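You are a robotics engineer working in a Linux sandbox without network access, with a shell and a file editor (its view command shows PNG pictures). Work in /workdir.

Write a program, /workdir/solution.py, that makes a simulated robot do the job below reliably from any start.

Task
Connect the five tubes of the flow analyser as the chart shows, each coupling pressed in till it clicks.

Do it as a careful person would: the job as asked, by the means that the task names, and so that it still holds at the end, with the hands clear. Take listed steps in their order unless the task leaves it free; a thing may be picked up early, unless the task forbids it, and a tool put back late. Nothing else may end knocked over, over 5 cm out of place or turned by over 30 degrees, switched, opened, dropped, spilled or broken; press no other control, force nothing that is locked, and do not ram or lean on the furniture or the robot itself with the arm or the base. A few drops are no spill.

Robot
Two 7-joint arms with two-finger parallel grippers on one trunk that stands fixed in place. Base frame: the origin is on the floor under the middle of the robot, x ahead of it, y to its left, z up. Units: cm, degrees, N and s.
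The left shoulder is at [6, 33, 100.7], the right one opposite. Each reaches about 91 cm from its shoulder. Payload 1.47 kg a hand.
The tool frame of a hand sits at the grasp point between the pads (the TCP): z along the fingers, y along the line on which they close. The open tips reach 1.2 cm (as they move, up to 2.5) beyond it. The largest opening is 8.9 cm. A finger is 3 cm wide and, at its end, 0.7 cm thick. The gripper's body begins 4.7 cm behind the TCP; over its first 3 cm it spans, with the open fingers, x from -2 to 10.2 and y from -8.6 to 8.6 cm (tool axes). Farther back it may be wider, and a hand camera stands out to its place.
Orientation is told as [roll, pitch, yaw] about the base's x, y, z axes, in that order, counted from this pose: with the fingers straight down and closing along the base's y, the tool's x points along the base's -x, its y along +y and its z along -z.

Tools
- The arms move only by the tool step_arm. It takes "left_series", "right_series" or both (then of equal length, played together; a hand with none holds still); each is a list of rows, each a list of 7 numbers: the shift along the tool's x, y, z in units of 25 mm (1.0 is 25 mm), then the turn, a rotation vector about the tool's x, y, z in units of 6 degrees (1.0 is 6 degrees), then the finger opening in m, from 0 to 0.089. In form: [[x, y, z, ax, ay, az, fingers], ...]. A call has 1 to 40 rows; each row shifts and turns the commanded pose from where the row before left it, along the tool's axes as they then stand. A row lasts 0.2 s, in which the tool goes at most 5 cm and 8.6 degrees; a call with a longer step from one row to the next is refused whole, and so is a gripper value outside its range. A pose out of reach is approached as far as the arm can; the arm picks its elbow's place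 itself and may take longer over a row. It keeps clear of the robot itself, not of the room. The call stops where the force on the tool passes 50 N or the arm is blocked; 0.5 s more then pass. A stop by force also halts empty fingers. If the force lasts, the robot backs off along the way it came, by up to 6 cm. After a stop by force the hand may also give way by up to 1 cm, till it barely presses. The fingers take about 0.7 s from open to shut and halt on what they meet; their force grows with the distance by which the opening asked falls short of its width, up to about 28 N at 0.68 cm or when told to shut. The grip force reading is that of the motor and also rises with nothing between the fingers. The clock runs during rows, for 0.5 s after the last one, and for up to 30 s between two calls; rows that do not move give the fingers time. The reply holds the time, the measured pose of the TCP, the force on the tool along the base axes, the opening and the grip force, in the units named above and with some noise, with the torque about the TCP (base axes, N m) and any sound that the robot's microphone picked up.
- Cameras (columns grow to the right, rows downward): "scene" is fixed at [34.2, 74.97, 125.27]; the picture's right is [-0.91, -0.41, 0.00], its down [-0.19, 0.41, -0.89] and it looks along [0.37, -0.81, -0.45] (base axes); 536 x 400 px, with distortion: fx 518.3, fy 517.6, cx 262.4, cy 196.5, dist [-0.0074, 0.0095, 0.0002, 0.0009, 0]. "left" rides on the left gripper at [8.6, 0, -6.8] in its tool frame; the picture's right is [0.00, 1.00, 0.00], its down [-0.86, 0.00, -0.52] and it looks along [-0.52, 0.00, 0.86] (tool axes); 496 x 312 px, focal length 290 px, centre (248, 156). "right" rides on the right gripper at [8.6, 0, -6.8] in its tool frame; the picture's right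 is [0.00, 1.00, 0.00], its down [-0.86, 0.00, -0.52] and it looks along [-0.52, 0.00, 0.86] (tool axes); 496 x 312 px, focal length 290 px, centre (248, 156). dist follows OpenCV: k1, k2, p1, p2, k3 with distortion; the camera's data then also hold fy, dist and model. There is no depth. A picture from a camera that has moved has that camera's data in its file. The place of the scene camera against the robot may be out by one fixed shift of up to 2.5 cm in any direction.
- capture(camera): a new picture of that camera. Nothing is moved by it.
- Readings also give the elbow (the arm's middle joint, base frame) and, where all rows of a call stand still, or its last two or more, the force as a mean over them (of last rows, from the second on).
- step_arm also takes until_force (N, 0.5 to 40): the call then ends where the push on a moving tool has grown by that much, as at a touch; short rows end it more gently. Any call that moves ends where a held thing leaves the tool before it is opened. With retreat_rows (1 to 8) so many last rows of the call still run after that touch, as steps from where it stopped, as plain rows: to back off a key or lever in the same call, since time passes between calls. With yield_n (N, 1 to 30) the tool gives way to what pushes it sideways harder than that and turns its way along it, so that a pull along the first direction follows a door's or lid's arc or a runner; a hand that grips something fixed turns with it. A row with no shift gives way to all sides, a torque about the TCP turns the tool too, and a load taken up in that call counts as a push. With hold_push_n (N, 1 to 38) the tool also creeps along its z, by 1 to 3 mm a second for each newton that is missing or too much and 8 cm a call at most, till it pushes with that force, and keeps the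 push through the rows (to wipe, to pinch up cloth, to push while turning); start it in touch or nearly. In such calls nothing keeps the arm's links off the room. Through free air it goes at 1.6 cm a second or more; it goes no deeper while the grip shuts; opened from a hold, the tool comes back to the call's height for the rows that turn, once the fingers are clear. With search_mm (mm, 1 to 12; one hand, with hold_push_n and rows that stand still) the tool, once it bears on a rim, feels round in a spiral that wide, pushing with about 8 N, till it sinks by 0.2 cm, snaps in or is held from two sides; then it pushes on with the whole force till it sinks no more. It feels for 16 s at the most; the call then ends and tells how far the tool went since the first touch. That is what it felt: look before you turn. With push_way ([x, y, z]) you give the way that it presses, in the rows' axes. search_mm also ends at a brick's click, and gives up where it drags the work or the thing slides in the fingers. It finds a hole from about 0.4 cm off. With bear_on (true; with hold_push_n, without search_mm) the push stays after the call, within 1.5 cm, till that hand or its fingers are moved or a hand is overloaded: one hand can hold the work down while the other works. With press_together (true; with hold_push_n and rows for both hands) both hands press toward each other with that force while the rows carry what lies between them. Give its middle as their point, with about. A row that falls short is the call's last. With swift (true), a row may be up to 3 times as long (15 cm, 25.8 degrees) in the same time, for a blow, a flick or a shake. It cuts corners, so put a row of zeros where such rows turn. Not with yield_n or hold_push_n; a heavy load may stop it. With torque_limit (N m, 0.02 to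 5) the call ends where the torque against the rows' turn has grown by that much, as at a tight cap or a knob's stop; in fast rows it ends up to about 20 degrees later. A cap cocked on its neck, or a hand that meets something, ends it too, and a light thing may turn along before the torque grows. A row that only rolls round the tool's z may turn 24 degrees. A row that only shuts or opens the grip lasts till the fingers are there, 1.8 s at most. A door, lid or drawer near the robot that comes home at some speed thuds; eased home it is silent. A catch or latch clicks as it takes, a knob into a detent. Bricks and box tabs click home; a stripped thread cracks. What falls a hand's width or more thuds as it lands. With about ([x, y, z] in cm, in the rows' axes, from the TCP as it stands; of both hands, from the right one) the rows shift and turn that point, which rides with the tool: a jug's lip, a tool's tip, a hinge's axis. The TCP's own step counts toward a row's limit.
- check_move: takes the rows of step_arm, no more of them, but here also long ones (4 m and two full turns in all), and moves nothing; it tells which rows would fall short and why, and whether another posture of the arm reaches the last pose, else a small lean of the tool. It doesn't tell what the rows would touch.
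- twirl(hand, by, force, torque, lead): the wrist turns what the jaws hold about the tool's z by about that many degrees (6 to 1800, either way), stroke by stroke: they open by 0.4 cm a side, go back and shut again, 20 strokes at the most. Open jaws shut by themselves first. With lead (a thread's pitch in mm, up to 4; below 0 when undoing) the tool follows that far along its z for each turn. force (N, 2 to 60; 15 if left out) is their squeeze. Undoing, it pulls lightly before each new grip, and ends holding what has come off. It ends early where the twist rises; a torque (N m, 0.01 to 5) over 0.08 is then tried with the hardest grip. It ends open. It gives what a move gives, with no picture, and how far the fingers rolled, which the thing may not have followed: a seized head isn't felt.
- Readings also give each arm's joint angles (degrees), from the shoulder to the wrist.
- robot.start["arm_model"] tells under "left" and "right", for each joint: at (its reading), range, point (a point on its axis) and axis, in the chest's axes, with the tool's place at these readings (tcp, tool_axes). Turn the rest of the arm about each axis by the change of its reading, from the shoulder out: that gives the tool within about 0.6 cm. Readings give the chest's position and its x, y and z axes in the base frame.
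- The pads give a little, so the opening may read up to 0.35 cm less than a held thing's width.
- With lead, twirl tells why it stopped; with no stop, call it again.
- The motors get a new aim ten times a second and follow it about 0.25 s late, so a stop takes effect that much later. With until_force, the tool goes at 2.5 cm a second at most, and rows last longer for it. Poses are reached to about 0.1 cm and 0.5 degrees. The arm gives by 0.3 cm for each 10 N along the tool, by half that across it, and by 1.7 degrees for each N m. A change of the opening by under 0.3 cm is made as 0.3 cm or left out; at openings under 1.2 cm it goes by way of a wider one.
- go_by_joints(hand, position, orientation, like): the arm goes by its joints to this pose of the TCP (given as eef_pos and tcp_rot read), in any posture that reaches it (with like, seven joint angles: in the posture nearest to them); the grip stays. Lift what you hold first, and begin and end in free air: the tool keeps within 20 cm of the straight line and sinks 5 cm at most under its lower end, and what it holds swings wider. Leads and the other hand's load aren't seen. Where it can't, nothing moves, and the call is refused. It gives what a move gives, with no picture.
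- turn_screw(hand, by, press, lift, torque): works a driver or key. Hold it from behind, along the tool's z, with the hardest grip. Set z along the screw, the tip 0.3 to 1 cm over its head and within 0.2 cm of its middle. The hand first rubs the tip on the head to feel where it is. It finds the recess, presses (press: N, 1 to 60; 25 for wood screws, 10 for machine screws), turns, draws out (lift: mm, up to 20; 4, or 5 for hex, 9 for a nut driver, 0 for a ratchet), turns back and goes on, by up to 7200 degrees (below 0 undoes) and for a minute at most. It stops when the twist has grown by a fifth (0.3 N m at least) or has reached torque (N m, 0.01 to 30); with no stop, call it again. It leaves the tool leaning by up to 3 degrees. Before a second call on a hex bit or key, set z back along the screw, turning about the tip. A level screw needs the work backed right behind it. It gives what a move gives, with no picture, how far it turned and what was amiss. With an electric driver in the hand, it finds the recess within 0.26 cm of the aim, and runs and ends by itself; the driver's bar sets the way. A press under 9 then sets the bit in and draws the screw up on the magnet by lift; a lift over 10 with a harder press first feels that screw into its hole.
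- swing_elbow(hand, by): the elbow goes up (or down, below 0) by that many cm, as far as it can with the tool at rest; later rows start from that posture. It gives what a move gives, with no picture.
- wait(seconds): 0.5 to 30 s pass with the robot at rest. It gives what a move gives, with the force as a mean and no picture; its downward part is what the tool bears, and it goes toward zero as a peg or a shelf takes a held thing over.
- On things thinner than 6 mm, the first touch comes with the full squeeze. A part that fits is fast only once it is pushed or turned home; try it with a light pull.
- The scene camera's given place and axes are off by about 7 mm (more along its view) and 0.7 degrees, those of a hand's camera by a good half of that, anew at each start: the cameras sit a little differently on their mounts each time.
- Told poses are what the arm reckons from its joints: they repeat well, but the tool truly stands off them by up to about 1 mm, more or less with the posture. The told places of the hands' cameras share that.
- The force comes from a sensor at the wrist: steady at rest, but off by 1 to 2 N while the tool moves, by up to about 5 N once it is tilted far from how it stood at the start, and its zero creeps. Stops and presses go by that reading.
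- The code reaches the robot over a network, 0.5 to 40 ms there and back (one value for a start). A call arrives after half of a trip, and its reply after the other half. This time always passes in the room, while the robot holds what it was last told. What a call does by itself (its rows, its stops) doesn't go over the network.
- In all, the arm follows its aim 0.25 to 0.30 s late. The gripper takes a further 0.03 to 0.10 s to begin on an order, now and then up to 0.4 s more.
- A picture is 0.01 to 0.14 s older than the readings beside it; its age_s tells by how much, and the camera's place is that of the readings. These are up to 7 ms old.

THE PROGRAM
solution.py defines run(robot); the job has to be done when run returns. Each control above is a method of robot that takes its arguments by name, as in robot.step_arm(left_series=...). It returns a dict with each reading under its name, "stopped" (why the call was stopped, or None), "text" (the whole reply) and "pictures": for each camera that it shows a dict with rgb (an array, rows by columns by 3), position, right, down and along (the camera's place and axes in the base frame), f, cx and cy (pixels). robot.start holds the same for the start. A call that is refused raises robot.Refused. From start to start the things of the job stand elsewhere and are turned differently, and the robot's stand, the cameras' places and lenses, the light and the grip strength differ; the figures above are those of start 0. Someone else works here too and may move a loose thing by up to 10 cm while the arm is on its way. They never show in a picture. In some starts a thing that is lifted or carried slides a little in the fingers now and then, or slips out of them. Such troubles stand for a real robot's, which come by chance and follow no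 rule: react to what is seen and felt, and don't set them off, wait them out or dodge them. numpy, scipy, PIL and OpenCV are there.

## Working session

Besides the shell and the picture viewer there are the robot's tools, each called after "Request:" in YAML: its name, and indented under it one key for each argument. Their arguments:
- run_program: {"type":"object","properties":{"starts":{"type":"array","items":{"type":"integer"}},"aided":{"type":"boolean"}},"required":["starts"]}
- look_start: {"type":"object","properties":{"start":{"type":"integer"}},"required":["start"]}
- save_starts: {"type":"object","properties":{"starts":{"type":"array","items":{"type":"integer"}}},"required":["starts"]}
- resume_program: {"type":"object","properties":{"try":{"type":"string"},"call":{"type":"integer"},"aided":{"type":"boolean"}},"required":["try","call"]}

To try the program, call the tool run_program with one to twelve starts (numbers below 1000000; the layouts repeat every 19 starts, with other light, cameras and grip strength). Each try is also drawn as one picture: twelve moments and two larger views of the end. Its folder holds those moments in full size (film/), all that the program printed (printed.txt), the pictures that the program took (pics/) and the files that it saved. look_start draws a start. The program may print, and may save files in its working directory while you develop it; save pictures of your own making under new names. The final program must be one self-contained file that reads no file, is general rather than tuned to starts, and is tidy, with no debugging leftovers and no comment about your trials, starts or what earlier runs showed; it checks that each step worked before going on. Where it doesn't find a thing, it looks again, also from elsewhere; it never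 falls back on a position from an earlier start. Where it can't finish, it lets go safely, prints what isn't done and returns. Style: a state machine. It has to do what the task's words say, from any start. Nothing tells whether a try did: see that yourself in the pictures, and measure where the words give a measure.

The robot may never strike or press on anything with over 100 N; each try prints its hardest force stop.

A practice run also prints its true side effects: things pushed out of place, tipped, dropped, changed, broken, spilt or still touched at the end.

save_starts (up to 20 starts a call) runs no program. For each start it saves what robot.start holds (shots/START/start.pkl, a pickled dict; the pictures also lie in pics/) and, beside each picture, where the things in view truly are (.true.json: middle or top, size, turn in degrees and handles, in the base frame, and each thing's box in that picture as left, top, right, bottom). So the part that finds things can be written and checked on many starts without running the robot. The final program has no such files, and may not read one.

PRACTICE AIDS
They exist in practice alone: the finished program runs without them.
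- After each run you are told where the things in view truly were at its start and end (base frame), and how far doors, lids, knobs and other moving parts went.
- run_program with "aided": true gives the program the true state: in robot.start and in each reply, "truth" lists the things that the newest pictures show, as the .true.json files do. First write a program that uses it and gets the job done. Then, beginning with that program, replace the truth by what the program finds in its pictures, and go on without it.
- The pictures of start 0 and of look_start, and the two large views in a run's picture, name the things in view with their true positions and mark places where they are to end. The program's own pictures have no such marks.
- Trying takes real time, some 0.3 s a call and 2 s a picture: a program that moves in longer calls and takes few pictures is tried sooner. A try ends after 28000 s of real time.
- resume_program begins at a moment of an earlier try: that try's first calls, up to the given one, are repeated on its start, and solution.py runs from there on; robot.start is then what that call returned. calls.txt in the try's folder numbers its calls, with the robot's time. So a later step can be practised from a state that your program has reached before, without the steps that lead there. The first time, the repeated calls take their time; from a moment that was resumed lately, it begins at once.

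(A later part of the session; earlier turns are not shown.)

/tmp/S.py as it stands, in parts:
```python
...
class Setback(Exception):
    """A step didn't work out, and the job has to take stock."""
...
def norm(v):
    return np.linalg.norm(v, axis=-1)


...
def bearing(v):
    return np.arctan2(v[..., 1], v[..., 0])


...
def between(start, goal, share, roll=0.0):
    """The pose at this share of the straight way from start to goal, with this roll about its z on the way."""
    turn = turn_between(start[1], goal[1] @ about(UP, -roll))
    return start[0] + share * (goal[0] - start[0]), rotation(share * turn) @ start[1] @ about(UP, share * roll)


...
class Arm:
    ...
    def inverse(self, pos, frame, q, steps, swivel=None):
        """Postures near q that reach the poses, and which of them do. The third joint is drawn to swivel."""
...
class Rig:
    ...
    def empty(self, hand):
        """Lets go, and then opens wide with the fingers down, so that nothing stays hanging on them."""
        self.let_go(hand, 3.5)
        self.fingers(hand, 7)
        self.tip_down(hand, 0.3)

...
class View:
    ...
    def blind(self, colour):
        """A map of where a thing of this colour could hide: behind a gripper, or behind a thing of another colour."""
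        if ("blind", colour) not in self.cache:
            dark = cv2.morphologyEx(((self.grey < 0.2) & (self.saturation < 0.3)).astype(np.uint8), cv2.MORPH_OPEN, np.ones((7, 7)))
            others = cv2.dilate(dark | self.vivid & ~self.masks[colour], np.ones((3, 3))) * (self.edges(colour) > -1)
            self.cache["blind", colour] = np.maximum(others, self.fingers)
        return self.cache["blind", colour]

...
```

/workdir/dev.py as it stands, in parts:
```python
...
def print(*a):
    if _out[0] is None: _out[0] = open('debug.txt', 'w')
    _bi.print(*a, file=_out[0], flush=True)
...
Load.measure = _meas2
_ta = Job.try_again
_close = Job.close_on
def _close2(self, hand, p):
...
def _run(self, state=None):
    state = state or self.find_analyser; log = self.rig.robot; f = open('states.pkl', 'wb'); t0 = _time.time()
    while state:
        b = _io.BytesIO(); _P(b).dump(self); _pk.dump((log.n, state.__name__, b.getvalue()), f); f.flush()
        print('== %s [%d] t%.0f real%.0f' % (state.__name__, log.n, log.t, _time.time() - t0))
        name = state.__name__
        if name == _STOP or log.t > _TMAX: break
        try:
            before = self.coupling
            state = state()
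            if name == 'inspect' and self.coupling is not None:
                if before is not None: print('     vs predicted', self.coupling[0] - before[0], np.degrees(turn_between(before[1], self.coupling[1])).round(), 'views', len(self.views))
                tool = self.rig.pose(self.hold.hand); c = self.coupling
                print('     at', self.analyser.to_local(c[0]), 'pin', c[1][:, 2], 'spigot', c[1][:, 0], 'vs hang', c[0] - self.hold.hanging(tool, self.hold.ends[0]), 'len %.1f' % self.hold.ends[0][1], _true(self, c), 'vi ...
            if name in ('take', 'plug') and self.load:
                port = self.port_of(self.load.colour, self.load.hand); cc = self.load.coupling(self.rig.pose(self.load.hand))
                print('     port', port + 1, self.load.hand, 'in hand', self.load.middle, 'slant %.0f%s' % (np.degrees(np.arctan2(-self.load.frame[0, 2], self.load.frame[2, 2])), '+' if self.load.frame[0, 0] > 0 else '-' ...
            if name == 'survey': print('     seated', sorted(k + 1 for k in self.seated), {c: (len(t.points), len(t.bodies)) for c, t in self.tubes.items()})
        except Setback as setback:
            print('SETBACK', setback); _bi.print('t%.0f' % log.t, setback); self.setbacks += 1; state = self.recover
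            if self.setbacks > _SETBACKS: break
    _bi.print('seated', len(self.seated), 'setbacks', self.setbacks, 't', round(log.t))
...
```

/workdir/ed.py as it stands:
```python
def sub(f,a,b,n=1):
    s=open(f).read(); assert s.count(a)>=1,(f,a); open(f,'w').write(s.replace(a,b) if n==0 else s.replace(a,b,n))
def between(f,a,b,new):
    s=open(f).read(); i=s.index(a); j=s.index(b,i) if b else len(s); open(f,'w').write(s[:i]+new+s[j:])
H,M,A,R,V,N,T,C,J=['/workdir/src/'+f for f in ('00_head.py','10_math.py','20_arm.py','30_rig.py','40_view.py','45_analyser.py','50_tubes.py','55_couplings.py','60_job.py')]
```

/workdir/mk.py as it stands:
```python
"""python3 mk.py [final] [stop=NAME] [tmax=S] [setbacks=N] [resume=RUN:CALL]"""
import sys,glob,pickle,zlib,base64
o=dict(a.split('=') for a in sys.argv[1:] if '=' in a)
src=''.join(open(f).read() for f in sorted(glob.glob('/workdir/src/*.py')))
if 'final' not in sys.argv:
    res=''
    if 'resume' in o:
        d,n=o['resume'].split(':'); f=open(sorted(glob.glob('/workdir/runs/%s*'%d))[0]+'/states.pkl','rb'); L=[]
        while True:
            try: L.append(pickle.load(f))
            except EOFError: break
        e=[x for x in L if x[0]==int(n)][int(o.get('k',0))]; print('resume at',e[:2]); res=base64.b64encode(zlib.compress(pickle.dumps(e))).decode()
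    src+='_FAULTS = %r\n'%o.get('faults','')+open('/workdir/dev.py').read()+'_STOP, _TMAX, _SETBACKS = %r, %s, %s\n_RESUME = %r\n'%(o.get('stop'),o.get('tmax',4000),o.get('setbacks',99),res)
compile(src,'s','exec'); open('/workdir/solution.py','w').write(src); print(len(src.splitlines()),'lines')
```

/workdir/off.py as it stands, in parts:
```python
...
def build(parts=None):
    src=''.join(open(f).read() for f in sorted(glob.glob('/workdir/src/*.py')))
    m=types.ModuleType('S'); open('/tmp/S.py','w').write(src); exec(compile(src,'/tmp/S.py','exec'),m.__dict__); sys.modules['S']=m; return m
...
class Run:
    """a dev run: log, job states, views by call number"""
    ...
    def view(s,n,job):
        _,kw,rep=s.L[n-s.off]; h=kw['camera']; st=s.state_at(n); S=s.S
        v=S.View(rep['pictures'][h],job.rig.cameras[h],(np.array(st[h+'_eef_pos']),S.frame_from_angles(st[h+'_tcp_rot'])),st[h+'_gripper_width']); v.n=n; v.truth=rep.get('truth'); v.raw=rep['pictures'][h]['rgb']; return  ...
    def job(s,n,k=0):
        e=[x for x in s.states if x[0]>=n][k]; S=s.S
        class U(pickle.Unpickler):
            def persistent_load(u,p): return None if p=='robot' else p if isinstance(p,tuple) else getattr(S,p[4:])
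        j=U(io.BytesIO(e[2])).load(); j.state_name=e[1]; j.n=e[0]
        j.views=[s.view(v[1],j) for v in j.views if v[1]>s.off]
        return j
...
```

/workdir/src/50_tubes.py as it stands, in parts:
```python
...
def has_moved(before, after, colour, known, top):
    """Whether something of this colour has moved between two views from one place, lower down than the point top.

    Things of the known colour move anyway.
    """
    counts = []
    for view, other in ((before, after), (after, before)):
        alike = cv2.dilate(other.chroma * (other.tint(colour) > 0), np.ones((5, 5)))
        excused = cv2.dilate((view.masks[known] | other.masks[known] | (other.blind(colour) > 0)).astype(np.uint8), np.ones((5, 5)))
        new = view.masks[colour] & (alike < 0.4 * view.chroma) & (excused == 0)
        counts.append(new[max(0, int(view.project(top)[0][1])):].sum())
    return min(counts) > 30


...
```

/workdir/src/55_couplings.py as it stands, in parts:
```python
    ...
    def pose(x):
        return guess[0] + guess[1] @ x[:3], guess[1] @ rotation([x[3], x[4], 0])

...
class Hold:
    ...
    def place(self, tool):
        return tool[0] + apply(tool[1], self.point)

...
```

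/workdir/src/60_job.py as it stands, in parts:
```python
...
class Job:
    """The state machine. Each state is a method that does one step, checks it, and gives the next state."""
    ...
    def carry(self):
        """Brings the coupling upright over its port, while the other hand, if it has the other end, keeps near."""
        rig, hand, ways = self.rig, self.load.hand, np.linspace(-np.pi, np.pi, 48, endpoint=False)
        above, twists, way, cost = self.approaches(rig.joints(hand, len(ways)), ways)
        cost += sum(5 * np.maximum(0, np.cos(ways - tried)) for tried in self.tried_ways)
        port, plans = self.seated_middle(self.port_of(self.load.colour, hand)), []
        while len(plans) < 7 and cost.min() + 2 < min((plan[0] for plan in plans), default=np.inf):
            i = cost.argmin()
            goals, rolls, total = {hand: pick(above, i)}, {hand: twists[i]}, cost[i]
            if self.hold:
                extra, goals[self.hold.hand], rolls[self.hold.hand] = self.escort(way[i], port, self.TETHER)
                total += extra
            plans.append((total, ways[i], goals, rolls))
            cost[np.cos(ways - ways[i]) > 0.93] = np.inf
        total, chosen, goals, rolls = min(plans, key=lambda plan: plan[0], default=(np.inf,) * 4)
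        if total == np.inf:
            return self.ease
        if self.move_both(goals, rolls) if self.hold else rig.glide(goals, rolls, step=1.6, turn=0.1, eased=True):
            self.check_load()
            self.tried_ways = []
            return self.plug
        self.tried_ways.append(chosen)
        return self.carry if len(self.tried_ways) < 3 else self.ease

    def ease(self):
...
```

```bash
cd /workdir && cat > /tmp/e2.py <<'E'
from ed import *
sub(J,"""        return self.carry if len(self.tried_ways) < 3 else self.ease
""","""        if len(self.tried_ways) > 3:
            raise Setback(f"the {hand} hand is held back on every way to its port")
        return self.carry if self.hold else self.ease
""")
sub(T,"""        excused = cv2.dilate((view.masks[known] | other.masks[known] | (other.blind(colour) > 0)).astype(np.uint8), np.ones((5, 5)))
""","""        excused = cv2.dilate(np.maximum(view.masks[known], other.blind(colour)), np.ones((5, 5)))
""")
D='/workdir/dev.py'
sub(D,"""        except Setback as setback:
            print('SETBACK', setback);""","""        except (Setback, log.Refused, ValueError, IndexError) as setback:
            if not isinstance(setback, Setback): print(_tb.format_exc())
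            print('SETBACK', setback);""")
sub(D,"""_ta = Job.try_again
""","""_hm = has_moved
def has_moved(before, after, colour, known, top):
    r = _hm(before, after, colour, known, top)
    if r: print('     MOVED', colour)
    return r
_esc = Job.escort
def _esc2(self, *a):
    r = _esc(self, *a); print('     escort %.1f' % r[0]); return r
Job.escort = _esc2
""")
E
python3 - < /tmp/e2.py; cat fake.py | head -90; cat dbg.sh
```

```text
"""kinematic dry run of the planners: python3 fake.py layouts..."""
from off import *
import time,traceback
S=build(); np.set_printoptions(suppress=True,linewidth=200,precision=1)
class Fake:
    class Refused(Exception): pass
    def __init__(s,st):
        s.start=dict(st); s.st=dict(st); s.t=0; s.arms=S.Rig(s).arms; s.q={h:np.radians(st[h+'_joint angles']) for h in S.HANDS}; s.shut=lambda h:0; s.mingap=99
    def reply(s,**k):
        for h in S.HANDS:
            p,f,_,_=s.arms[h].forward(s.q[h][None]); s.st[h+'_eef_pos']=p[0].tolist(); s.st[h+'_tcp_rot']=S.angles_from_frame(f[0]).tolist(); s.st[h+'_joint angles']=np.degrees(s.q[h]).tolist()
        return {**s.st,'stopped':None,'text':'','heard':None,'t':s.t,**k}
    def go_by_joints(s,hand,like,**k):
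        if like[5]<-20: print('   J6',round(like[5]))
        s.q[hand]=np.radians(like); s.t+=2.3; return s.reply()
    def step_arm(s,**k):
        text=''; dt=0
        for h in S.HANDS:
            rows=k.get(h+'_series')
            if not rows: continue
            p,f,_,_=s.arms[h].forward(s.q[h][None]); d=0.5
            for r in rows:
                assert S.norm(np.array(r[:3]))<=2 and S.norm(np.array(r[3:6]))<=1.43,r
                p=p+f[0]@r[:3]*2.5; f=f@S.rotation(np.radians(6)*np.array(r[3:6])); d+=max(0.2,S.norm(np.array(r[:3])) if 'until_force' in k else 0)
                q,ok=s.arms[h].inverse(p,f,s.q[h][None],5); s.q[h]=q[0]
                if not ok[0]: text='out of reach'; print('   OUT OF REACH',h); break
            s.st[h+'_gripper_width']=s.shut(h) if r[6]==0 else r[6]*100; dt=max(dt,d)
        s.t+=dt
        return s.reply(text=text,heard='snap' if 'search_mm' in k else None)
class Dummy:
    def __init__(s,rig,h): s.tool=rig.pose(h); s.eye=s.tool[0]+s.tool[1]@S.CAMERA_AT
S.Rig.look=lambda s,h:Dummy(s,h)
S.Pinch.offset=lambda s,v:np.zeros(3); S.Load.measure=lambda s,*v:0; S.Analyser.offset=lambda s,v:np.zeros(3)
S.fit_body=lambda v,c,g,s,slack=0:(g,[1]); S.pin_evidence=lambda *a:1; S.oriented=lambda v,c,k:(k,5)
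HOOK=None
def emptied(t):
    E=S.Tube.__new__(S.Tube); E.course=E.points=E.body_points=np.zeros((0,3)); E.bodies=[]; E.colour=t.colour; return E
def trial(k,seed=0,verbose=1):
    st,V,A=calibrated(S,k); r=Fake(st); job=S.Job(r); rig=job.rig; job.analyser=A; rig.room.boxes.update(room_of(S,V,A).boxes); rnd=np.random.default_rng(seed)
    job.chart=dict(red=(0,3),yellow=(1,4),blue=(2,5),green=(6,7),orange=(8,9)); W=[V[i] for i in (0,1,4,5,6,9,10,11)]
    T=traces(S,k)[2]; E=S.Tube.__new__(S.Tube); E.points=E.body_points=np.zeros((0,3)); E.bodies=[]; E.colour='red'; job.trace=lambda:job.present; job.trace.__name__='trace'
    def survey():
        if len(job.seated)==10: return job.finish
        n=[job.look(h,*p) for h in S.HANDS for p in job.SURVEY]
        if not job.seated and verbose: print('  eyes',[None if v is None else A.to_local(v.eye).round().astype(int).tolist() for v in n])
        job.tubes={c:t if job.open_ports(c) else emptied(t) for c,t in T.items()}; job.note_loose_things(); return job.pinch
    job.survey=survey
    rest={}
    def truth():
        h=job.hold; end=h.ends[0]; tool=rig.pose(h.hand); key=(id(h),end[1]); keep.append(h)
        if key not in rest:
            side,L=end; d=S.unit(side+rnd.normal(0,0.3,3))
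            pin=S.about(d,np.array(rnd.choice([-1,1])*np.pi/2+rnd.normal(0,0.5 if L<9 else 3)))@S.UP
            f=S.frame_from(pin-(pin@d)*d,-d); f=S.rotation(rnd.normal(0,0.3,3))@f
            rest[key]=d,f,(L+1.35-h.stub(L))*rnd.uniform(0.8,1),rnd.uniform(4.8,7.5)
        d,f,reach,ell=rest[key]; d=tool[1]@d; l=S.unit(d-(reach/ell)**2*S.UP)
        return h.joint(tool,end)+reach*l,S.tipping(d,l)@tool[1]@f
    keep=[]
    S.find_couplings=lambda *a:[(truth(),5,3)]
    costs=[]; _p=job.presentation
    def pres(s):
        r=_p(s); costs.extend([stay[0],r[0]]); return r
    stay=[0]; _t=job.takes
    def takes(c,h,s):
        r=_t(c,h,s)
        if len(s)==150: stay[0]=r[0].min()
        return r
    job.takes=takes
    job.presentation=pres
    spent={}; state=survey; o=[]; cur=['']
    def shut(h):
        if job.load and job.load.hand==h: return 1.5
        if job.hold and job.hold.hand==h: return 1.5 if job.hold.load else 0.3
        return {'pinch':0.3,'take':1.5}.get(cur[0],0)
    r.shut=shut
    while state:
        name=cur[0]=state.__name__; t=time.time(); t0=r.t; before=job.coupling
        if HOOK: HOOK(name,job,r)
        try: state=state()
        except S.Setback as e:
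            o.append('\n     SETBACK(%s) %s\n   '%(name,e)); job.setbacks+=1; c=(job.load or job.hold); state=job.recover
            if c is None: break
            for n in job.chart[c.colour]: job.note_seated(n,c.colour)
        spent[name]=spent.get(name,0)+r.t-t0
        if name=='inspect' and job.coupling and before: o.append('d%.0f/%.0f°'%(S.norm(job.coupling[0]-before[0]),np.degrees(S.norm(S.turn_between(before[1],job.coupling[1])))))
        if name=='pinch' and job.hold: o.append('\n   %s %s %.0f:'%(job.hold.colour,job.hold.hand,job.hold.ends[-1][1]))
        if name=='inspect' and job.coupling: o.append('L%.0f/%.0f°'%(job.hold.ends[0][1],np.degrees(np.arccos(-job.coupling[1][2,2]))))
        if name=='present': o.append('P%.0f(%s)'%(time.time()-t,','.join('%.0f'%c for c in costs))); costs.clear()
        if name in('ease','change_ends','try_again'): o.append(name.upper())
        if name=='take' and job.load: o.append('take%s s%.0f%s'%((A.to_local(job.load.coupling(rig.pose(job.load.hand))[0])-S.PORTS[job.port_of(job.load.colour,job.load.hand)]).round().astype(int).tolist(),np.degrees(np.arctan2(-job.load.frame[0,2],job.load.frame[2,2])),'+' if job.load.frame[0,0]>0 else '-'))
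#!/bin/bash
# dbg.sh RUN [from] [to] : compact debug output
grep -v -E "^ +fit|^== (calib|read_ch|find_an|present|let_go|trace|dangle|lift)|vs predicted|closed w|posture off|REFUSED" runs/$1/debug.txt | sed -E 's/step_arm stopped=//; s/the force on the tool changed by as much as was asked; *[a-z]* *[a-z]*//; s/heard=None//; s/ real[0-9]*//; s/it sank and bears again, or is held from two sides; the com*//; s/the [a-z]* tool went since the first touch/went/; s/ vs hang \[[^]]*\]//; s/ err \[[^]]*\] tilt [^ ]* yaw [^ ]*//; s/row [0-9]* \((.)[a-z]* hand\):/\1/; s/(\.[0-9])[0-9]+/\1/g; s/ in hand .* slant/ s/; s/ w 1\.. at .*//; s/ fingers \[[^]]*\]//; s/  */ /g; s/\[ /[/g; s/.(red|orange|yellow|green|blue).: //g; s/presentation ([0-9.inf]*) roll ([-0-9]*).*/P\1 r\2/; s/ pin \[[^]]* ([-0-9.]+) ?\] spigot \[[^]]* ([-0-9.]+) ?\]/ p\1 s\2/; s/ views / v/; s/ len / L/; s/\] t[0-9]+ [lr] /] /; s/heard=snap went.*/snap/; s/ \{\(.*//; s/ \[-?[0-9.]+ -?[0-9.]+ [0-9.]+ ?\]$//' | grep -v -E '^ \[[0-9]+\] *(=None)? *$' | cut -c1-190 | awk '/^==/{printf "\n%s",$0;next}{printf " |%s",$0}' | sed 's/^== //' | sed -n "${2:-1},${3:-999}p"
```

```bash
cd /workdir && sed -i 's/s.eye=s.tool\[0\]+s.tool\[1\]@S.CAMERA_AT$/s.eye=s.tool[0]+s.tool[1]@S.CAMERA_AT; s.axes=s.tool[1]@S.CAMERA_AXES/; s/^HOOK=None/HOOK=None; S.has_moved=lambda *a:False/' fake.py && cat > t_carry2.py <<'E'
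from off import *
import time
S=build()
class Stop(Exception): pass
for name,n in [('024_start72',348),('024_start65',320),('024_start65',595),('024_start74',532),('020_start57',560),('020_start57',98)]:
    R=Run(S,name); j=R.job(n,[x[1] for x in R.states if x[0]==n].index('carry')); j.tried_ways=[]
    e=j.escort; out=[]
    def esc(*a):
        r=e(*a); out.append('%.1f'%r[0]); return r
    j.escort=esc
    def mb(goals,rolls):
        L,H=j.load,j.hold; P=[[S.between(j.rig.pose(h),goals[h],s,rolls[h]) for s in np.linspace(0,1,7)] for h in (L.hand,H.hand)]
        loc=np.array([(H.place(b)-a[0])@a[1]-L.middle for a,b in zip(*P)])
        sp=S.bearing(L.frame[:,0]); az=np.unwrap(np.r_[sp,S.bearing(loc)])[1:]; el=np.degrees(np.arctan2(-loc[:,2],S.norm(loc[:,:2])))
        print(name,n,out,'az',np.degrees(az).round(),'behind',el.round(),'%.1fs'%(time.time()-t)); raise Stop
    j.move_both=mb; t=time.time()
    try: print(j.carry())
    except Stop: pass
E
OMP_NUM_THREADS=1 python3 t_carry2.py & OMP_NUM_THREADS=1 python3 fake.py 17 2>&1 | tail -12; wait
```

```text
    try: state=state()
               ~~~~~^^
  File "/tmp/S.py", line 2091, in carry
    extra, goals[self.hold.hand], rolls[self.hold.hand] = self.escort(way[i], port, self.TETHER)
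                                                          ~~~~~~~~~~~^^^^^^^^^^^^^^^^^^^^^^^^^^^
  File "/tmp/S.py", line 2028, in escort
    holding = rig.arms[hold.hand].forward(np.insert(mine, 0, rig.joints(hold.hand), axis=1))[:2]
              ~~~~~~~~~~~~~~~~~~~~~~~~~~~^^^^^^^^^^^^^^^^^^^^^^^^^^^^^^^^^^^^^^^^^^^^^^^^^^^
  File "/tmp/S.py", line 221, in forward
    turn = turn @ (np.eye(3) + sin[:, i] * skew + (1 - cos[:, i]) * (skew @ skew))
           ~~~~~^~~~~~~~~~~~~~~~~~~~~~~~~~~~~~~~~~~~~~~~~~~~~~~~~~~~~~~~~~~~~~~~~~
ValueError: operands could not be broadcast together with remapped shapes [original->remapped]: (900,3,3)->(900,newaxis,newaxis) (900,7,3,3)->(900,7,newaxis,newaxis)  and requested shape (3,3)Traceback (most recent call last):
  File "/workdir/t_carry2.py", line 17, in <module>
    try: print(j.carry())
               ~~~~~~~^^
  File "/tmp/S.py", line 2091, in carry
    extra, goals[self.hold.hand], rolls[self.hold.hand] = self.escort(way[i], port, self.TETHER)
                                                          ~~~~~~~~~~~^^^^^^^^^^^^^^^^^^^^^^^^^^^
  File "/workdir/t_carry2.py", line 9, in esc
    r=e(*a); out.append('%.1f'%r[0]); return r
  File "/tmp/S.py", line 2028, in escort
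    holding = rig.arms[hold.hand].forward(np.insert(mine, 0, rig.joints(hold.hand), axis=1))[:2]
              ~~~~~~~~~~~~~~~~~~~~~~~~~~~^^^^^^^^^^^^^^^^^^^^^^^^^^^^^^^^^^^^^^^^^^^^^^^^^^^
  File "/tmp/S.py", line 221, in forward
    turn = turn @ (np.eye(3) + sin[:, i] * skew + (1 - cos[:, i]) * (skew @ skew))
           ~~~~~^~~~~~~~~~~~~~~~~~~~~~~~~~~~~~~~~~~~~~~~~~~~~~~~~~~~~~~~~~~~~~~~~~
ValueError: operands could not be broadcast together with remapped shapes [original->remapped]: (900,3,3)->(900,newaxis,newaxis) (900,7,3,3)->(900,7,newaxis,newaxis)  and requested shape (3,3)
```

```bash
cd /workdir && sed -n 1,62p src/20_arm.py; sed -n 134,152p src/20_arm.py
```

```text
# ---------------------------------------------------------------- the arms and the room

def hand_balls(opening):
    """Balls (x, y, z, radius in the tool frame) that fill a hand with this opening."""
    pad, knuckle = opening / 2, 3.9 + 0.45 * opening
    balls = [(9.2, 0, -8.3, 1.9), (6.4, 0, -10.3, 1.3), (-4.0, 0, -10.2, 2.4),
             (0, 0, -16, 4.0), (0, 0, -20, 4.0), (0, 0, -25.5, 4.4)]
    for s in (-1, 1):
        balls += [(0, s * 2.8, -7.3, 2.7), (0, s * 1.8, -12, 3.8), (0, s * knuckle, -4.5, 1.4),
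                  (0, s * (pad + knuckle + 0.7) / 2, -2.9, 1.4)]
        for x in (-1, 1):
            balls += [(1.2 * x, s * (pad + 0.33), FINGER_TIP - 0.33, 0.33),
                      (0.9 * x, s * (pad + 0.65), 0.7, 0.65), (0.9 * x, s * (pad + 0.7), -0.9, 0.7)]
    return np.array(balls, float)


def finger_gap(points, opening):
    """How far points, given in the tool frame, lie outside the fingers and the space between them."""
    x, y, z = np.moveaxis(points, -1, 0)
    outer = opening / 2 + np.interp(z, [-4.5, -2, 1.3, 1.4], [4.5, 2.4, 1.3, 0.65])
    return np.max([np.abs(x) - np.interp(z, [-4.7, -4], [3.7, 1.5]), np.abs(y) - outer, z - FINGER_TIP], axis=0)


def string_of_balls(a, b, radius):
    return np.insert(np.linspace(a, b, 2 + int(norm(b - a) / 2)), 3, radius, axis=1)


def place_balls(balls, pos, frame):
    return pos[..., None, :] + balls[:, :3] @ np.swapaxes(frame, -1, -2)


class Arm:
    """Kinematics and bulk of one arm, for many postures at a time."""

    LINK_RADII = np.array([6.0, 5.5, 5.5, 5.2, 5.2, 5.0, 5.0, 5.0, 5.0, 4.5, 4.5, 4.8])

    def __init__(self, model, chest, chest_axes):
        base = np.array(chest_axes, float).T
        self.at = np.radians(model["at"])
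        self.low, self.high = np.radians(model["range"]).T
        self.point = np.array(model["point"]) @ base.T + chest
        self.axis = unit(np.array(model["axis"]) @ base.T)
        self.skew = np.array([np.cross(np.eye(3), a) for a in self.axis])
        self.tcp = base @ model["tcp"] + chest
        self.frame = Rotation.from_matrix(base @ np.array(model["tool_axes"]).T).as_matrix()
        self.shoulder = self.point[0]
        self.mirror = np.sign(self.axis[0, 2])
        self.roll_sense = np.sign(self.axis[6] @ self.frame[:, 2])

    def forward(self, q):
        """Tool positions, tool frames, and a point and the direction of each joint's axis."""
        n = len(q)
        turn, shift = np.tile(np.eye(3), (n, 1, 1)), np.zeros((n, 3))
        points, axes = np.empty((n, 7, 3)), np.empty((n, 7, 3))
        sin, cos = np.sin(q - self.at)[..., None, None], np.cos(q - self.at)[..., None, None]
        for i, skew in enumerate(self.skew):
            points[:, i], axes[:, i] = turn @ self.point[i] + shift, turn @ self.axis[i]
            turn = turn @ (np.eye(3) + sin[:, i] * skew + (1 - cos[:, i]) * (skew @ skew))
            shift = points[:, i] - turn @ self.point[i]
        return turn @ self.tcp + shift, turn @ self.frame, points, axes

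    def strain(self, q):
        """A cost for postures that are near a joint's limit or nearly stretched."""
        room = np.minimum(q - self.low, self.high - q)
        return (np.maximum(0, 1 - room / np.radians([25, 25, 25, 75, 25, 25, 25])) ** 2).sum(-1)

    def balls(self, q, opening):
        """Centres and radii of balls that fill the arm and its hand."""
        pos, frame, points, axes = self.forward(q)
        shoulder, elbow, wrist = points[:, 0], points[:, 3], points[:, 4]
        out, upper, hinge, fore, flank = (self.mirror * s * axes[:, i] for i, s in zip(range(1, 6), (-1, 1, -1, 1, -1)))
        crook = wrist - 34.25 * fore
        links = [shoulder + 10 * upper - 8 * out, shoulder + 19 * upper, elbow, elbow + 5 * hinge, elbow + 10 * hinge,
                 (elbow + crook) / 2 + 10 * hinge + 5 * fore, crook + 10 * fore + 8 * hinge, crook + 11 * fore,
                 crook + 19 * fore, wrist - 8 * fore + 5 * flank, wrist + 8 * flank, wrist]
        hand = hand_balls(opening)
        centres = np.concatenate([np.stack(links, axis=1), place_balls(hand, pos, frame)], axis=1)
        return centres, np.concatenate([self.LINK_RADII, hand[:, 3]])
```

```bash
cd /workdir && cat > /tmp/e3.py <<'E'
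from ed import *
between(A,"        n = len(q)\n        turn, shift","    def inverse(",'''        turn, shift = np.eye(3), np.zeros(3)
        points, axes = np.empty((2, *q.shape, 3))
        sin, cos = np.sin(q - self.at)[..., None, None], np.cos(q - self.at)[..., None, None]
        for i, skew in enumerate(self.skew):
            points[..., i, :], axes[..., i, :] = turn @ self.point[i] + shift, turn @ self.axis[i]
            turn = turn @ (np.eye(3) + sin[..., i, :, :] * skew + (1 - cos[..., i, :, :]) * (skew @ skew))
            shift = points[..., i, :] - turn @ self.point[i]
        return turn @ self.tcp + shift, turn @ self.frame, points, axes

''')
E
python3 - < /tmp/e3.py; OMP_NUM_THREADS=1 python3 t_carry2.py & OMP_NUM_THREADS=1 python3 fake.py 17 2>&1 | tail -12 | cut -c1-260; wait
```

```text
024_start72 348 ['5.7', '6.9', '14.4', '10.4'] az [-172. -135.  -97.  -60.  -26.    4.   30.] behind [ 41.  41.  36.  25.   8.  -8. -20.] 5.3s
024_start65 320 ['inf', '3.6', '3.3', '4.8', '8.7', '3.3'] az [-170. -153. -122.  -81.  -51.  -37.  -30.] behind [41. 54. 64. 63. 53. 37. 18.] 6.3s
024_start65 595 ['0.1'] az [-179. -212. -246. -281. -317. -354. -393.] behind [ 0.  3.  3.  2.  1. -1. -2.] 1.2s
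024_start74 532 ['0.0'] az [-180. -157. -130. -103.  -81.  -66.  -57.] behind [44. 50. 52. 48. 38. 24.  9.] 1.1s
020_start57 560 ['1.6'] az [-190. -147. -101.  -51.    1.   48.   87.] behind [-30. -15.  -1.   8.   9.   3.  -7.] 1.4s
020_start57 98 ['1.1'] az [161. 141. 119. 102.  94.  94.  95.] behind [51. 56. 56. 48. 35. 22. 14.] 0.8s
  eyes [[2, 10, 39], [14, 20, 34], [8, 36, 34], [-7, 27, 35], [2, -10, 39], [14, -20, 34], [8, -36, 34], [-7, -27, 35]]
All five tubes are connected.
17 
   orange left 23: L7/111° P1() take[-1, 6, 28] s37- L31/107° P2(inf,11) d0/3° L31/106° P1() take[-4, -5, 12] s32- way120e way105 
   red left 24: L6/109° P1() take[1, -5, 31] s-20- L31/84° P1() take[-1, -16, 13] s32- way38e way-0 
   blue left 25: L5/59° P1() take[0, 2, 28] s20+ L31/103° P2(inf,6) d0/8° L31/105° P1() take[1, 5, 23] s32- way90e way75 
   yellow left 24: L6/90° P1() take[1, 0, 39] s26+ L31/79° P1() take[-1, -6, 13] s14- way98e way52 
   green right 27: L27/74° P2(inf,4) d0/12° L27/77° P1() take[1, -1, 17] s3+ L31/113° P3(6,5) take[-3, 2, 12] s43- way-90e way-0 
   t 908 {'survey': 115, 'pinch': 62, 'lift': 89, 'sway': 32, 'dangle': 45, 'inspect': 147, 'trace': 0, 'present': 14, 'take': 103, 'hand_over': 53, 'carry': 94, 'plug': 57, 'leave': 91, 'finish': 5}
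   real 65
```

```bash
cd /workdir && python3 mk.py tmax=1900 setbacks=5 && python3 lint.py | tail -12; rm -rf old/src_run025_base; cp -r src old/src_run025
```

```text
2377 lines
unused local radii in takes
unused local postures in present
unused local slants in present
unused local turns in present
unused local pos in move_both
unused local frame in move_both
unused local share in move_both
unused local index in ease
unused local angle in lambda
unused: []
unknown attrs: ['shape']
long lines: 7
```

Request:
run_program:
  starts: [93,91,80]

```text
start 93: the program ran to its end; ended at 1904 s after 882 calls; force stops 0; side effects: fa blue tube is still touched; picture: runs/025_start93/film.png
truly, at the start (base frame, cm): red tube middle [62.7, 29.3, 74.4]; red coupling middle [64.5, 24.0, 73.9], turned -141.0 degrees; red coupling middle [53.4, 29.9, 73.8], turned -101.0 degrees; yellow tube middle [73.4, 28.7, 74.5]; yellow coupling middle [74.6, 35.0, 73.7], turned 157.0 degrees; yellow coupling middle [78.3, 33.7, 73.8], turned 93.0 degrees; blue tube middle [66.3, 22.9, 74.0]; blue coupling middle [82.3, 22.9, 73.7], turned -135.0 degrees; blue coupling middle [55.7, 25.6, 73.7], turned -159.0 degrees; green tube middle [49.1, -17.5, 74.3]; green coupling middle [53.3, -8.6, 73.8], turned 73.0 degrees; green coupling middle [54.7, -14.4, 73.8], turned 14.0 degrees; orange tube middle [68.7, 7.4, 77.9]; orange coupling middle [57.1, 7.9, 73.9], turned -100.0 degrees
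truly, at the end (base frame, cm): red tube middle [65.4, 16.0, 79.1]; red coupling middle [62.6, 18.5, 79.0], turned 101.0 degrees; red coupling middle [62.2, 6.8, 79.0], turned -169.0 degrees; yellow tube middle [76.9, -31.8, 73.8]; yellow coupling middle [80.0, -37.9, 73.7], turned 14.0 degrees; yellow coupling middle [67.6, -38.0, 73.7], turned 73.0 degrees; blue tube middle [56.7, 10.0, 73.9]; blue coupling middle [54.4, -5.3, 73.8], turned 48.0 degrees; blue coupling middle [56.9, 20.4, 73.7], turned -122.0 degrees; green tube middle [63.0, -3.5, 78.8]; green coupling middle [62.0, -5.5, 79.0], turned -94.0 degrees; green coupling middle [62.6, -9.5, 79.0], turned 87.0 degrees; orange tube middle [59.6, -11.4, 79.6]; orange coupling middle [62.6, -17.5, 79.0], turned 93.0 degrees; orange coupling middle [62.5, -13.3, 79.0], turned 144.0 degrees; tubing chart middle [93.9, -7.1, 86.3], turned -86.0 degrees
t421 the orange coupling doesn't click into port 9
t945 no red coupling is seen hanging from the right hand
t1800 the yellow coupling can't be brought where it can be taken
seated 6 setbacks 3 t 1904

start 91: the program ran to its end; ended at 1676 s after 815 calls; force stops 0; side effects: fa red tube is still touched; picture: runs/025_start91/film.png
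truly, at the start (base frame, cm): red tube middle [81.6, 25.2, 75.0]; red coupling middle [82.5, 23.6, 73.8], turned 37.0 degrees; red coupling middle [75.5, 23.7, 73.9], turned 86.0 degrees; yellow tube middle [83.8, 26.3, 75.7]; yellow coupling middle [79.1, 33.2, 73.7], turned -41.0 degrees; yellow coupling middle [84.2, 33.1, 73.8], turned 160.0 degrees; blue tube middle [58.1, 9.0, 73.6]; blue coupling middle [58.0, -2.9, 73.8], turned 21.0 degrees; blue coupling middle [60.2, 19.9, 73.8], turned -171.0 degrees; green tube middle [57.2, -6.0, 73.7]; green coupling middle [62.6, 4.8, 73.8], turned -18.0 degrees; green coupling middle [62.5, -19.8, 73.8], turned -29.0 degrees; orange tube middle [72.7, -16.6, 77.1]; orange coupling middle [62.4, -10.7, 74.1], turned -143.0 degrees
truly, at the end (base frame, cm): red tube middle [79.4, 31.3, 103.9]; red coupling middle [80.0, 31.9, 89.9], turned 54.0 degrees; red coupling middle [73.4, 33.2, 106.6], turned 59.0 degrees; yellow tube middle [82.1, 33.5, 83.4]; yellow coupling middle [76.0, 35.9, 74.0], turned -61.0 degrees; yellow coupling middle [77.4, 30.8, 89.5], turned -47.0 degrees; blue tube middle [65.7, 1.7, 80.3]; blue coupling middle [67.5, 10.3, 79.0], turned 45.0 degrees; blue coupling middle [67.5, -1.3, 78.9], turned 129.0 degrees; green tube middle [74.1, -6.3, 80.4]; green coupling middle [67.5, -9.7, 79.0], turned 49.0 degrees; green coupling middle [67.4, -5.2, 79.0], turned 168.0 degrees; orange tube middle [66.9, -15.1, 80.3]; orange coupling middle [67.1, -13.3, 79.0], turned -122.0 degrees; orange coupling middle [67.6, -17.7, 79.0], turned 47.0 degrees
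t203 no orange coupling is seen hanging from the left hand
t1071 the orange coupling doesn't click into port 10
t1321 the red tube hangs on the yellow one
t1442 the yellow tube hangs on the red one
t1562 the red tube hangs on the yellow one
t1676 the yellow tube hangs on the red one
seated 6 setbacks 6 t 1676

start 80: the program ran to its end; ended at 1615 s after 789 calls; force stops 0; side effects: fa red tube is still touched; picture: runs/025_start80/film.png
truly, at the start (base frame, cm): red tube middle [74.0, 19.2, 74.4]; red coupling middle [62.6, 18.0, 73.8], turned -46.0 degrees; red coupling middle [84.4, 17.2, 73.8], turned 170.0 degrees; yellow tube middle [79.1, 15.8, 75.3]; yellow coupling middle [69.7, 18.7, 73.8], turned -66.0 degrees; yellow coupling middle [86.1, 11.3, 73.8], turned 109.0 degrees; blue tube middle [69.4, 36.9, 74.4]; blue coupling middle [70.9, 29.4, 73.7], turned 95.0 degrees; blue coupling middle [75.0, 30.0, 73.7], turned -30.0 degrees; green tube middle [57.2, -25.6, 73.7]; green coupling middle [62.1, -20.8, 73.7], turned 88.0 degrees; green coupling middle [65.1, -31.8, 74.2], turned 32.0 degrees; orange tube middle [75.7, -37.5, 74.7]; orange coupling middle [79.9, -39.1, 73.7], turned 69.0 degrees; orange coupling middle [83.3, -38.3, 73.7], turned -161.0 degrees
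truly, at the end (base frame, cm): red tube middle [68.7, 4.8, 79.8]; red coupling middle [66.5, 2.9, 80.0], turned 16.0 degrees; red coupling middle [67.5, 13.3, 79.0], turned 41.0 degrees; yellow tube middle [59.6, -14.0, 75.6]; yellow coupling middle [57.6, -12.3, 73.7], turned 135.0 degrees; yellow coupling middle [58.9, -17.9, 73.7], turned -153.0 degrees; blue tube middle [66.4, -0.8, 78.9]; blue coupling middle [67.6, -6.4, 78.9], turned 112.0 degrees; blue coupling middle [67.6, 5.5, 78.9], turned 85.0 degrees; green tube middle [67.7, -13.2, 79.2]; green coupling middle [67.0, -14.5, 79.0], turned -91.0 degrees; green coupling middle [67.0, -10.5, 79.0], turned -88.0 degrees; orange tube middle [70.8, -24.5, 79.4]; orange coupling middle [67.0, -22.5, 79.0], turned -100.0 degrees; orange coupling middle [67.6, -18.7, 79.0], turned 58.0 degrees; tubing chart middle [101.2, -10.5, 86.3], turned -93.0 degrees
t553 the green coupling doesn't click into port 7
t1033 the left hand closed on nothing, or on more than the yellow tube
t1108 the red tube hangs on the yellow one
t1232 the yellow tube hangs on the red one
t1346 the red tube hangs on the yellow one
t1615 the red coupling slipped out of the right hand
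seated 7 setbacks 6 t 1615
```

```bash
cd /workdir; ./dbg.sh 025_start93 | cut -c1-250 | sed -E 's/ \| escort [0-9.inf]*//g' | head -130
```

```text
survey [18] t23 | seated []
pinch [43] t48 | pinch orange left at [-0.5 7.7 0.7] cost 2.0 from_end 6.5 tilt 0
inspect [54] t88 | at [-1.2 -12.6 31.9] p-0.5 s0.0 L6.5 v4 | presentation inf
change_ends [66] t108
inspect [66] t108 | at [-0.1 -18.8 24.2] p0.1 s-0.4 L23.5 v4 | P11.0 r-38
take [76] t130 | port 10 right s 37+ 
hand_over [84] t148
inspect [88] t165 | at [-8.2 -10.1 12.1] p-0.6 s-0.7 L31.4 v5 | P6.9 r-134
inspect [104] t198 | at [-1.5 -9.6 15.3] p-0.7 s-0.3 L31.4 v3
take [109] t205
try_again [117] t216
inspect [119] t222 | at [-1.5 -9.5 15.4] p-0.7 s-0.3 L31.4 v4 | P9.6 r243
inspect [134] t259 | at [-4.5 -7.7 14.3] p-0.8 s-0.2 L31.4 v3
take [140] t268 | port 9 left s 43+ 
carry [149] t281 | approach 2.3
plug [150] t298 | slid 0.2 | [154] went: [-0.0, -0.1, -0.6] | slid 0.3 | CLEAR | [162] went: [0.2, -0.7, -0.5] | slid 0.1 | CLEAR | [170] went: [-0.0, -0.3, -0.6] | slid 0.0 | CLEAR | [178] went: [0.1, -0.5, -0.5] | slid 0.0 | CLEAR | [186] went: [0.
recover [187] t421
survey [198] t465 | seated []
pinch [226] t499 | pinch orange right at [9.4 -37.5 -4.2] cost 0.9 from_end 6.6 tilt 32
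inspect [238] t541 | at [-3.1 -11.1 38.4] p0.4 s0.7 L6.6 v4 | P28.1 r239
change_ends [246] t553
inspect [246] t553 | at [0.8 -13.4 16.4] p0.8 s0.2 L23.4 v4 | P17.4 r100
inspect [257] t578 | at [-10.7 15.9 17.3] p0.8 s0.1 L23.4 v3 | P14.7 r-19
inspect [263] t589 | at [-3.3 2.0 18.7] p0.8 s0.2 L23.4 v4 | P15.7 r42
inspect [274] t610 | at [-4.9 0.4 21.0] p0.8 s0.2 L23.4 v3 | P9.9 r-12
inspect [283] t625 | at [-3.2 6.7 20.4] p0.8 s0.2 L23.4 v4
take [292] t640 | port 9 left s 43- 
hand_over [302] t653
inspect [308] t681 | at [3.3 -13.4 14.2] p-0.6 s-0.0 L31.4 v4 | P12.5 r105
inspect [318] t700 | at [-1.8 9.1 10.6] p-0.8 s0.0 L31.4 v3
take [323] t704 | port 10 right s 43+ 
carry [332] t719 | approach 1.2
plug [333] t731 | slid 0.1 | [337] snap | port 10 right s 43+ way 15
leave [337] t739
carry [345] t758 | approach 2.4
plug [346] t762 | slid 0.0 | [350] snap | port 9 left s 43- way 68
leave [350] t770
survey [353] t778 | seated [9, 10]
pinch [374] t805 | pinch red left at [-3.0 31.8 -4.8] cost 0.9 from_end 6.5 tilt 0
sway [385] t839
inspect [393] t857 | at [-1.2 0.4 26.1] p-0.4 s0.8 L6.5 v4 | P12.5 r-43
take [407] t877 | port 4 right s 32+ 
hand_over [417] t897
inspect [421] t911 |SETBACK no red coupling is seen hanging from the right hand
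recover [444] t945
survey [451] t991 | seated [9, 10]
pinch [477] t1023 | pinch green right at [-14.6 -20.9 -1.9] cost 2.0 from_end 10.1 tilt 0
inspect [488] t1064
change_ends [511] t1102
inspect [511] t1102 | at [0.0 2.7 9.4] p-0.1 s0.9 L19.9 v4
take [521] t1120 | port 7 left s 14- 
hand_over [529] t1136
inspect [534] t1162 | at [2.7 -5.7 20.1] p0.3 s0.9 L31.4 v5 | P8.1 r-130
inspect [555] t1205 | at [2.0 -8.5 16.7] p0.2 s0.9 L31.4 v3
take [561] t1212 | port 8 right s 15- 
carry [569] t1228 | approach 0.5
plug [570] t1246 | slid 0.0 | CLEAR | [577] snap | port 8 right s 15- way 0
leave [577] t1261
carry [581] t1272 | approach 2.7
plug [582] t1276 | slid 0.1 | [586] snap | port 7 left s 14- way -180
leave [586] t1284
survey [589] t1293 | seated [7, 8, 9, 10]
pinch [609] t1317 | pinch red right at [17.4 -43.6 -4.0] cost 2.1 from_end 6.5 tilt 33
inspect [623] t1358 | at [-4.3 6.4 41.1] p-0.0 s0.9 L6.5 v4 | P7.2 r3
inspect [635] t1376 | at [1.8 -17.6 31.9 ] p0.4 s0.8 L6.5 v4 | P6.0 r-18
inspect [647] t1396 | at [-3.9 -5.7 39.9] p0.0 s0.8 L6.5 v4 | P7.8 r4
inspect [656] t1412 | at [-0.1 2.2 39.4] p0.4 s0.8 L6.5 v4
take [665] t1422 | port 1 left s 14- 
hand_over [673] t1436
inspect [678] t1454 | at [4.6 3.8 21.6] p-0.9 s0.3 L31.4 v4 | P4.1 r50
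inspect [689] t1474 | at [-3.3 -6.6 18.4] p-0.9 s0.3 L31.4 v4
take [697] t1487 | port 4 right s 8+ 
carry [706] t1504 | approach 5.5
plug [707] t1522 | slid 0.2 | [711] snap | port 4 right s 8+ way 106
leave [711] t1531
carry [716] t1544 | approach 0.8
plug [717] t1552 | slid 0.3 | [721] snap | port 1 left s 14- way 8
leave [721] t1563
survey [724] t1571 | seated [1, 4, 7, 8, 9, 10]
pinch [744] t1596 | pinch yellow left at [8.2 31.0 -3.8] cost 0.6 from_end 6.8 tilt 9
sway [754] t1629
inspect [761] t1646 | at [-1.3 4.3 32.3] p0.3 s0.9 L6.8 v4
take [771] t1655 | port 5 right s 31- 
hand_over [779] t1672
inspect [783] t1687 | at [3.4 7.7 15.1] p-0.3 s0.9 L31.4 v4 | P10.1 r103
inspect [795] t1711 | at [1.4 5.1 16.4 ] p-0.3 s0.9 L31.4 v4 | P5.6 r-71
inspect [806] t1739 | at [1.7 5.2 16.2] p-0.3 s0.9 L31.4 v3 | P9.1 r76
inspect [812] t1753 | at [7.3 2.4 22.1] p-0.4 s0.9 L31.4 v4 | P5.3 r-80
inspect [821] t1769 | at [7.3 14.5 15.7] p-0.3 s0.9 L31.4 v4 | P9.0 r56
inspect [829] t1785 | at [5.1 8.2 11.5] p-0.3 s0.9 L31.4 v4 |SETBACK the yellow coupling can't be brought where it can be taken
recover [839] t1800
survey [846] t1849 | seated [1, 4, 7, 8, 9, 10]
pinch [874] t1883 | pinch blue left at [-8.2 0.9 -3.5] cost 0.3 from_end 5.6 tilt 0
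```

```bash
cd /workdir && for r in 91 80; do ./dbg.sh 025_start$r | sed -E 's/ \| escort [0-9.inf]*//g' | grep -E "^(plug|pinch|take|try|recover|sway|unplug|ease|change)|SETBACK" | cut -c1-330; echo; done
```

```text
pinch [43] t48 | pinch orange right at [1.0 -15.8 0.4] cost 3.4 from_end 5.4 tilt 0
sway [54] t82
take [91] t146 | port 9 left s 43+ 
inspect [105] t175 |SETBACK no orange coupling is seen hanging from the left hand
recover [121] t203
pinch [156] t283 | pinch blue left at [-12.7 1.6 -4.7] cost 1.3 from_end 7.6 tilt 0
sway [167] t321
change_ends [185] t353
take [206] t393 | port 6 right s 43+ 
take [229] t446 | port 3 left s 43+ 
plug [239] t474 | slid 0.0 | [243] snap | port 3 left s 43+ way -45
plug [248] t497 | slid 0.0 | [252] snap | port 6 right s 43+ way 45
pinch [274] t537 | pinch green left at [-9.4 2.2 -4.1] cost 1.3 from_end 5.3 tilt 33
take [312] t622 | port 8 right s -14+ 
take [342] t673 | port 7 left s 20- 
plug [352] t702 | slid 0.2 | [356] snap | port 7 left s 20- way 82
plug [361] t726 | slid 0.1 | [365] snap | port 8 right s -14+ way -37
pinch [387] t762 | pinch orange left at [20.1 31.0 -2.6] cost 3.1 from_end 6.5 tilt 29
sway [397] t796
take [432] t867 | port 10 right s 9- 
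take [469] t935 | port 9 left s 43+ 
plug [479] t969 | slid 0.0 | [483] snap | port 9 left s 43+ way -106
plug [488] t993 | slid 0.1 | [492] went: [-0.0, -0.1, -0.8] | slid 0.1 | CLEAR | [500] went: [-0.1, -0.1, -0.8] | slid 0.1 | CLEAR | [508] went: [-0.0, -0.0, -0.8] | slid 0.1 | CLEAR | [516] went: [-0.0, -0.0, -0.8] | slid 0.1 | CLEAR | [524] went: [-0.0, -0.0, -0.7] |SETBACK the orange coupling doesn't click into port 10
recover [525] t1071
unplug [557] t1111 | [572] t1145 heard=pop 
take [584] t1178 | port 9 left s 37- 
plug [594] t1211 | slid 0.0 | [598] snap | port 9 left s 37- way 165
plug [605] t1241 | slid 0.3 | [609] snap | port 10 right s 21- way -45
pinch [631] t1276 | pinch yellow left at [15.3 25.1 -0.4] cost 3.0 from_end 9.3 tilt 29
sway [641] t1306 | MOVED red | MOVED red | MOVED red |SETBACK the red tube hangs on the yellow one
recover [650] t1321
pinch [685] t1392 | pinch red left at [15.5 42.1 -2.7] cost 3.4 from_end 5.6 tilt 32
sway [695] t1429 | MOVED yellow | MOVED yellow | MOVED yellow |SETBACK the yellow tube hangs on the red one
recover [704] t1442
pinch [740] t1509 | pinch yellow left at [9.8 43.6 -3.8] cost 2.9 from_end 7.4 tilt 26
sway [751] t1546 | MOVED red | MOVED red | MOVED red |SETBACK the red tube hangs on the yellow one
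recover [762] t1562
pinch [795] t1626 | pinch red left at [7.9 30.9 -4.3] cost 3.1 from_end 7.5 tilt 32
sway [806] t1663 | MOVED yellow | MOVED yellow | MOVED yellow |SETBACK the yellow tube hangs on the red one

pinch [41] t47 | pinch orange right at [5.4 -34.7 -1.0] cost 0.3 from_end 6.3 tilt 14
sway [51] t80
take [81] t132 | port 9 left s 26+ 
take [107] t168 | port 10 right s 49- 
plug [119] t200 | slid 0.1 | [123] snap | port 10 right s 49- way 165
plug [128] t223 | slid 0.1 | [132] snap | port 9 left s 26+ way -30
pinch [153] t261 | pinch green right at [-9.7 -27.4 -4.7] cost 0.9 from_end 6.5 tilt 0
take [201] t384 | port 7 left s -20- 
take [241] t442 | port 8 right s 43- 
plug [252] t478 | slid 0.0 | [256] snap | port 8 right s 43- way -165
plug [262] t508 | slid 0.6 | [266] t529 OUT OF REACH went: [0.3, -0.6, -0.5] | [267] t530 OUT OF REACH  | slid 0.3 | CLEAR | [270] t534 OUT OF REACH  | [271] t535 OUT OF REACH  | [272] t536 OUT OF REACH  | [273] t538 OUT OF REACH  | slid 0.0 | CLEAR | [277] t542 OUT OF REACH  | [278] t543 OUT OF REACH  | [279] t545 OUT OF REACH 
recover [287] t553
unplug [318] t593 | [336] t635 heard=pop 
take [363] t697 | port 7 left s 43- 
plug [372] t732 | slid 0.1 | [376] snap | port 7 left s 43- way -179
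plug [382] t761 | slid 0.1 | [386] went: [0.1, 0.0, -0.6] | slid 0.1 | CLEAR | [394] snap | port 8 right s 23- way 173
pinch [415] t817 | pinch blue left at [1.9 40. -3.6] cost 1.6 from_end 5.4 tilt 17
take [434] t865 | port 6 right s 43+ 
take [461] t916 | port 3 left s 3+ 
plug [473] t951 | slid 0.4 | [477] snap | port 3 left s 3+ way -8
plug [482] t974 | slid 0.1 | [486] snap | port 6 right s 43+ way 22
pinch [507] t1011 | pinch yellow left at [20. 15.2 -1.9] cost 15.0 from_end 2.3 tilt 32 |SETBACK the left hand closed on nothing, or on more than the yellow tube
recover [517] t1033
pinch [542] t1059 | pinch yellow left at [2.6 23.8 -1.0] cost 8.5 from_end 2.1 tilt 9
sway [552] t1096 | MOVED red | MOVED red | MOVED red |SETBACK the red tube hangs on the yellow one
recover [561] t1108
pinch [595] t1179 | pinch red left at [13.1 40.2 -2.9] cost 3.4 from_end 5.5 tilt 32
sway [605] t1217 | MOVED yellow | MOVED yellow | MOVED yellow |SETBACK the yellow tube hangs on the red one
recover [616] t1232
pinch [649] t1295 | pinch yellow left at [12.7 34.6 -3.2] cost 3.1 from_end 6.6 tilt 26
sway [659] t1331 | MOVED red | MOVED red | MOVED red |SETBACK the red tube hangs on the yellow one
recover [669] t1346
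pinch [703] t1411 | pinch red left at [9.3 45.7 -3.6] cost 4.3 from_end 7.5 tilt 29
sway [714] t1449
take [729] t1471 | port 4 right s 32- 
take [763] t1540 | port 1 left s 37+ 
plug [772] t1569 | slid 0.1 | [776] snap | port 1 left s 37+ way -45
plug [782] t1602 | slid 1.4 | CLEAR | [789] the held thing left the tool; the commanded pose is now the went: [-0.2, 0.0, -1.0] |SETBACK the red coupling slipped out of the right hand
```

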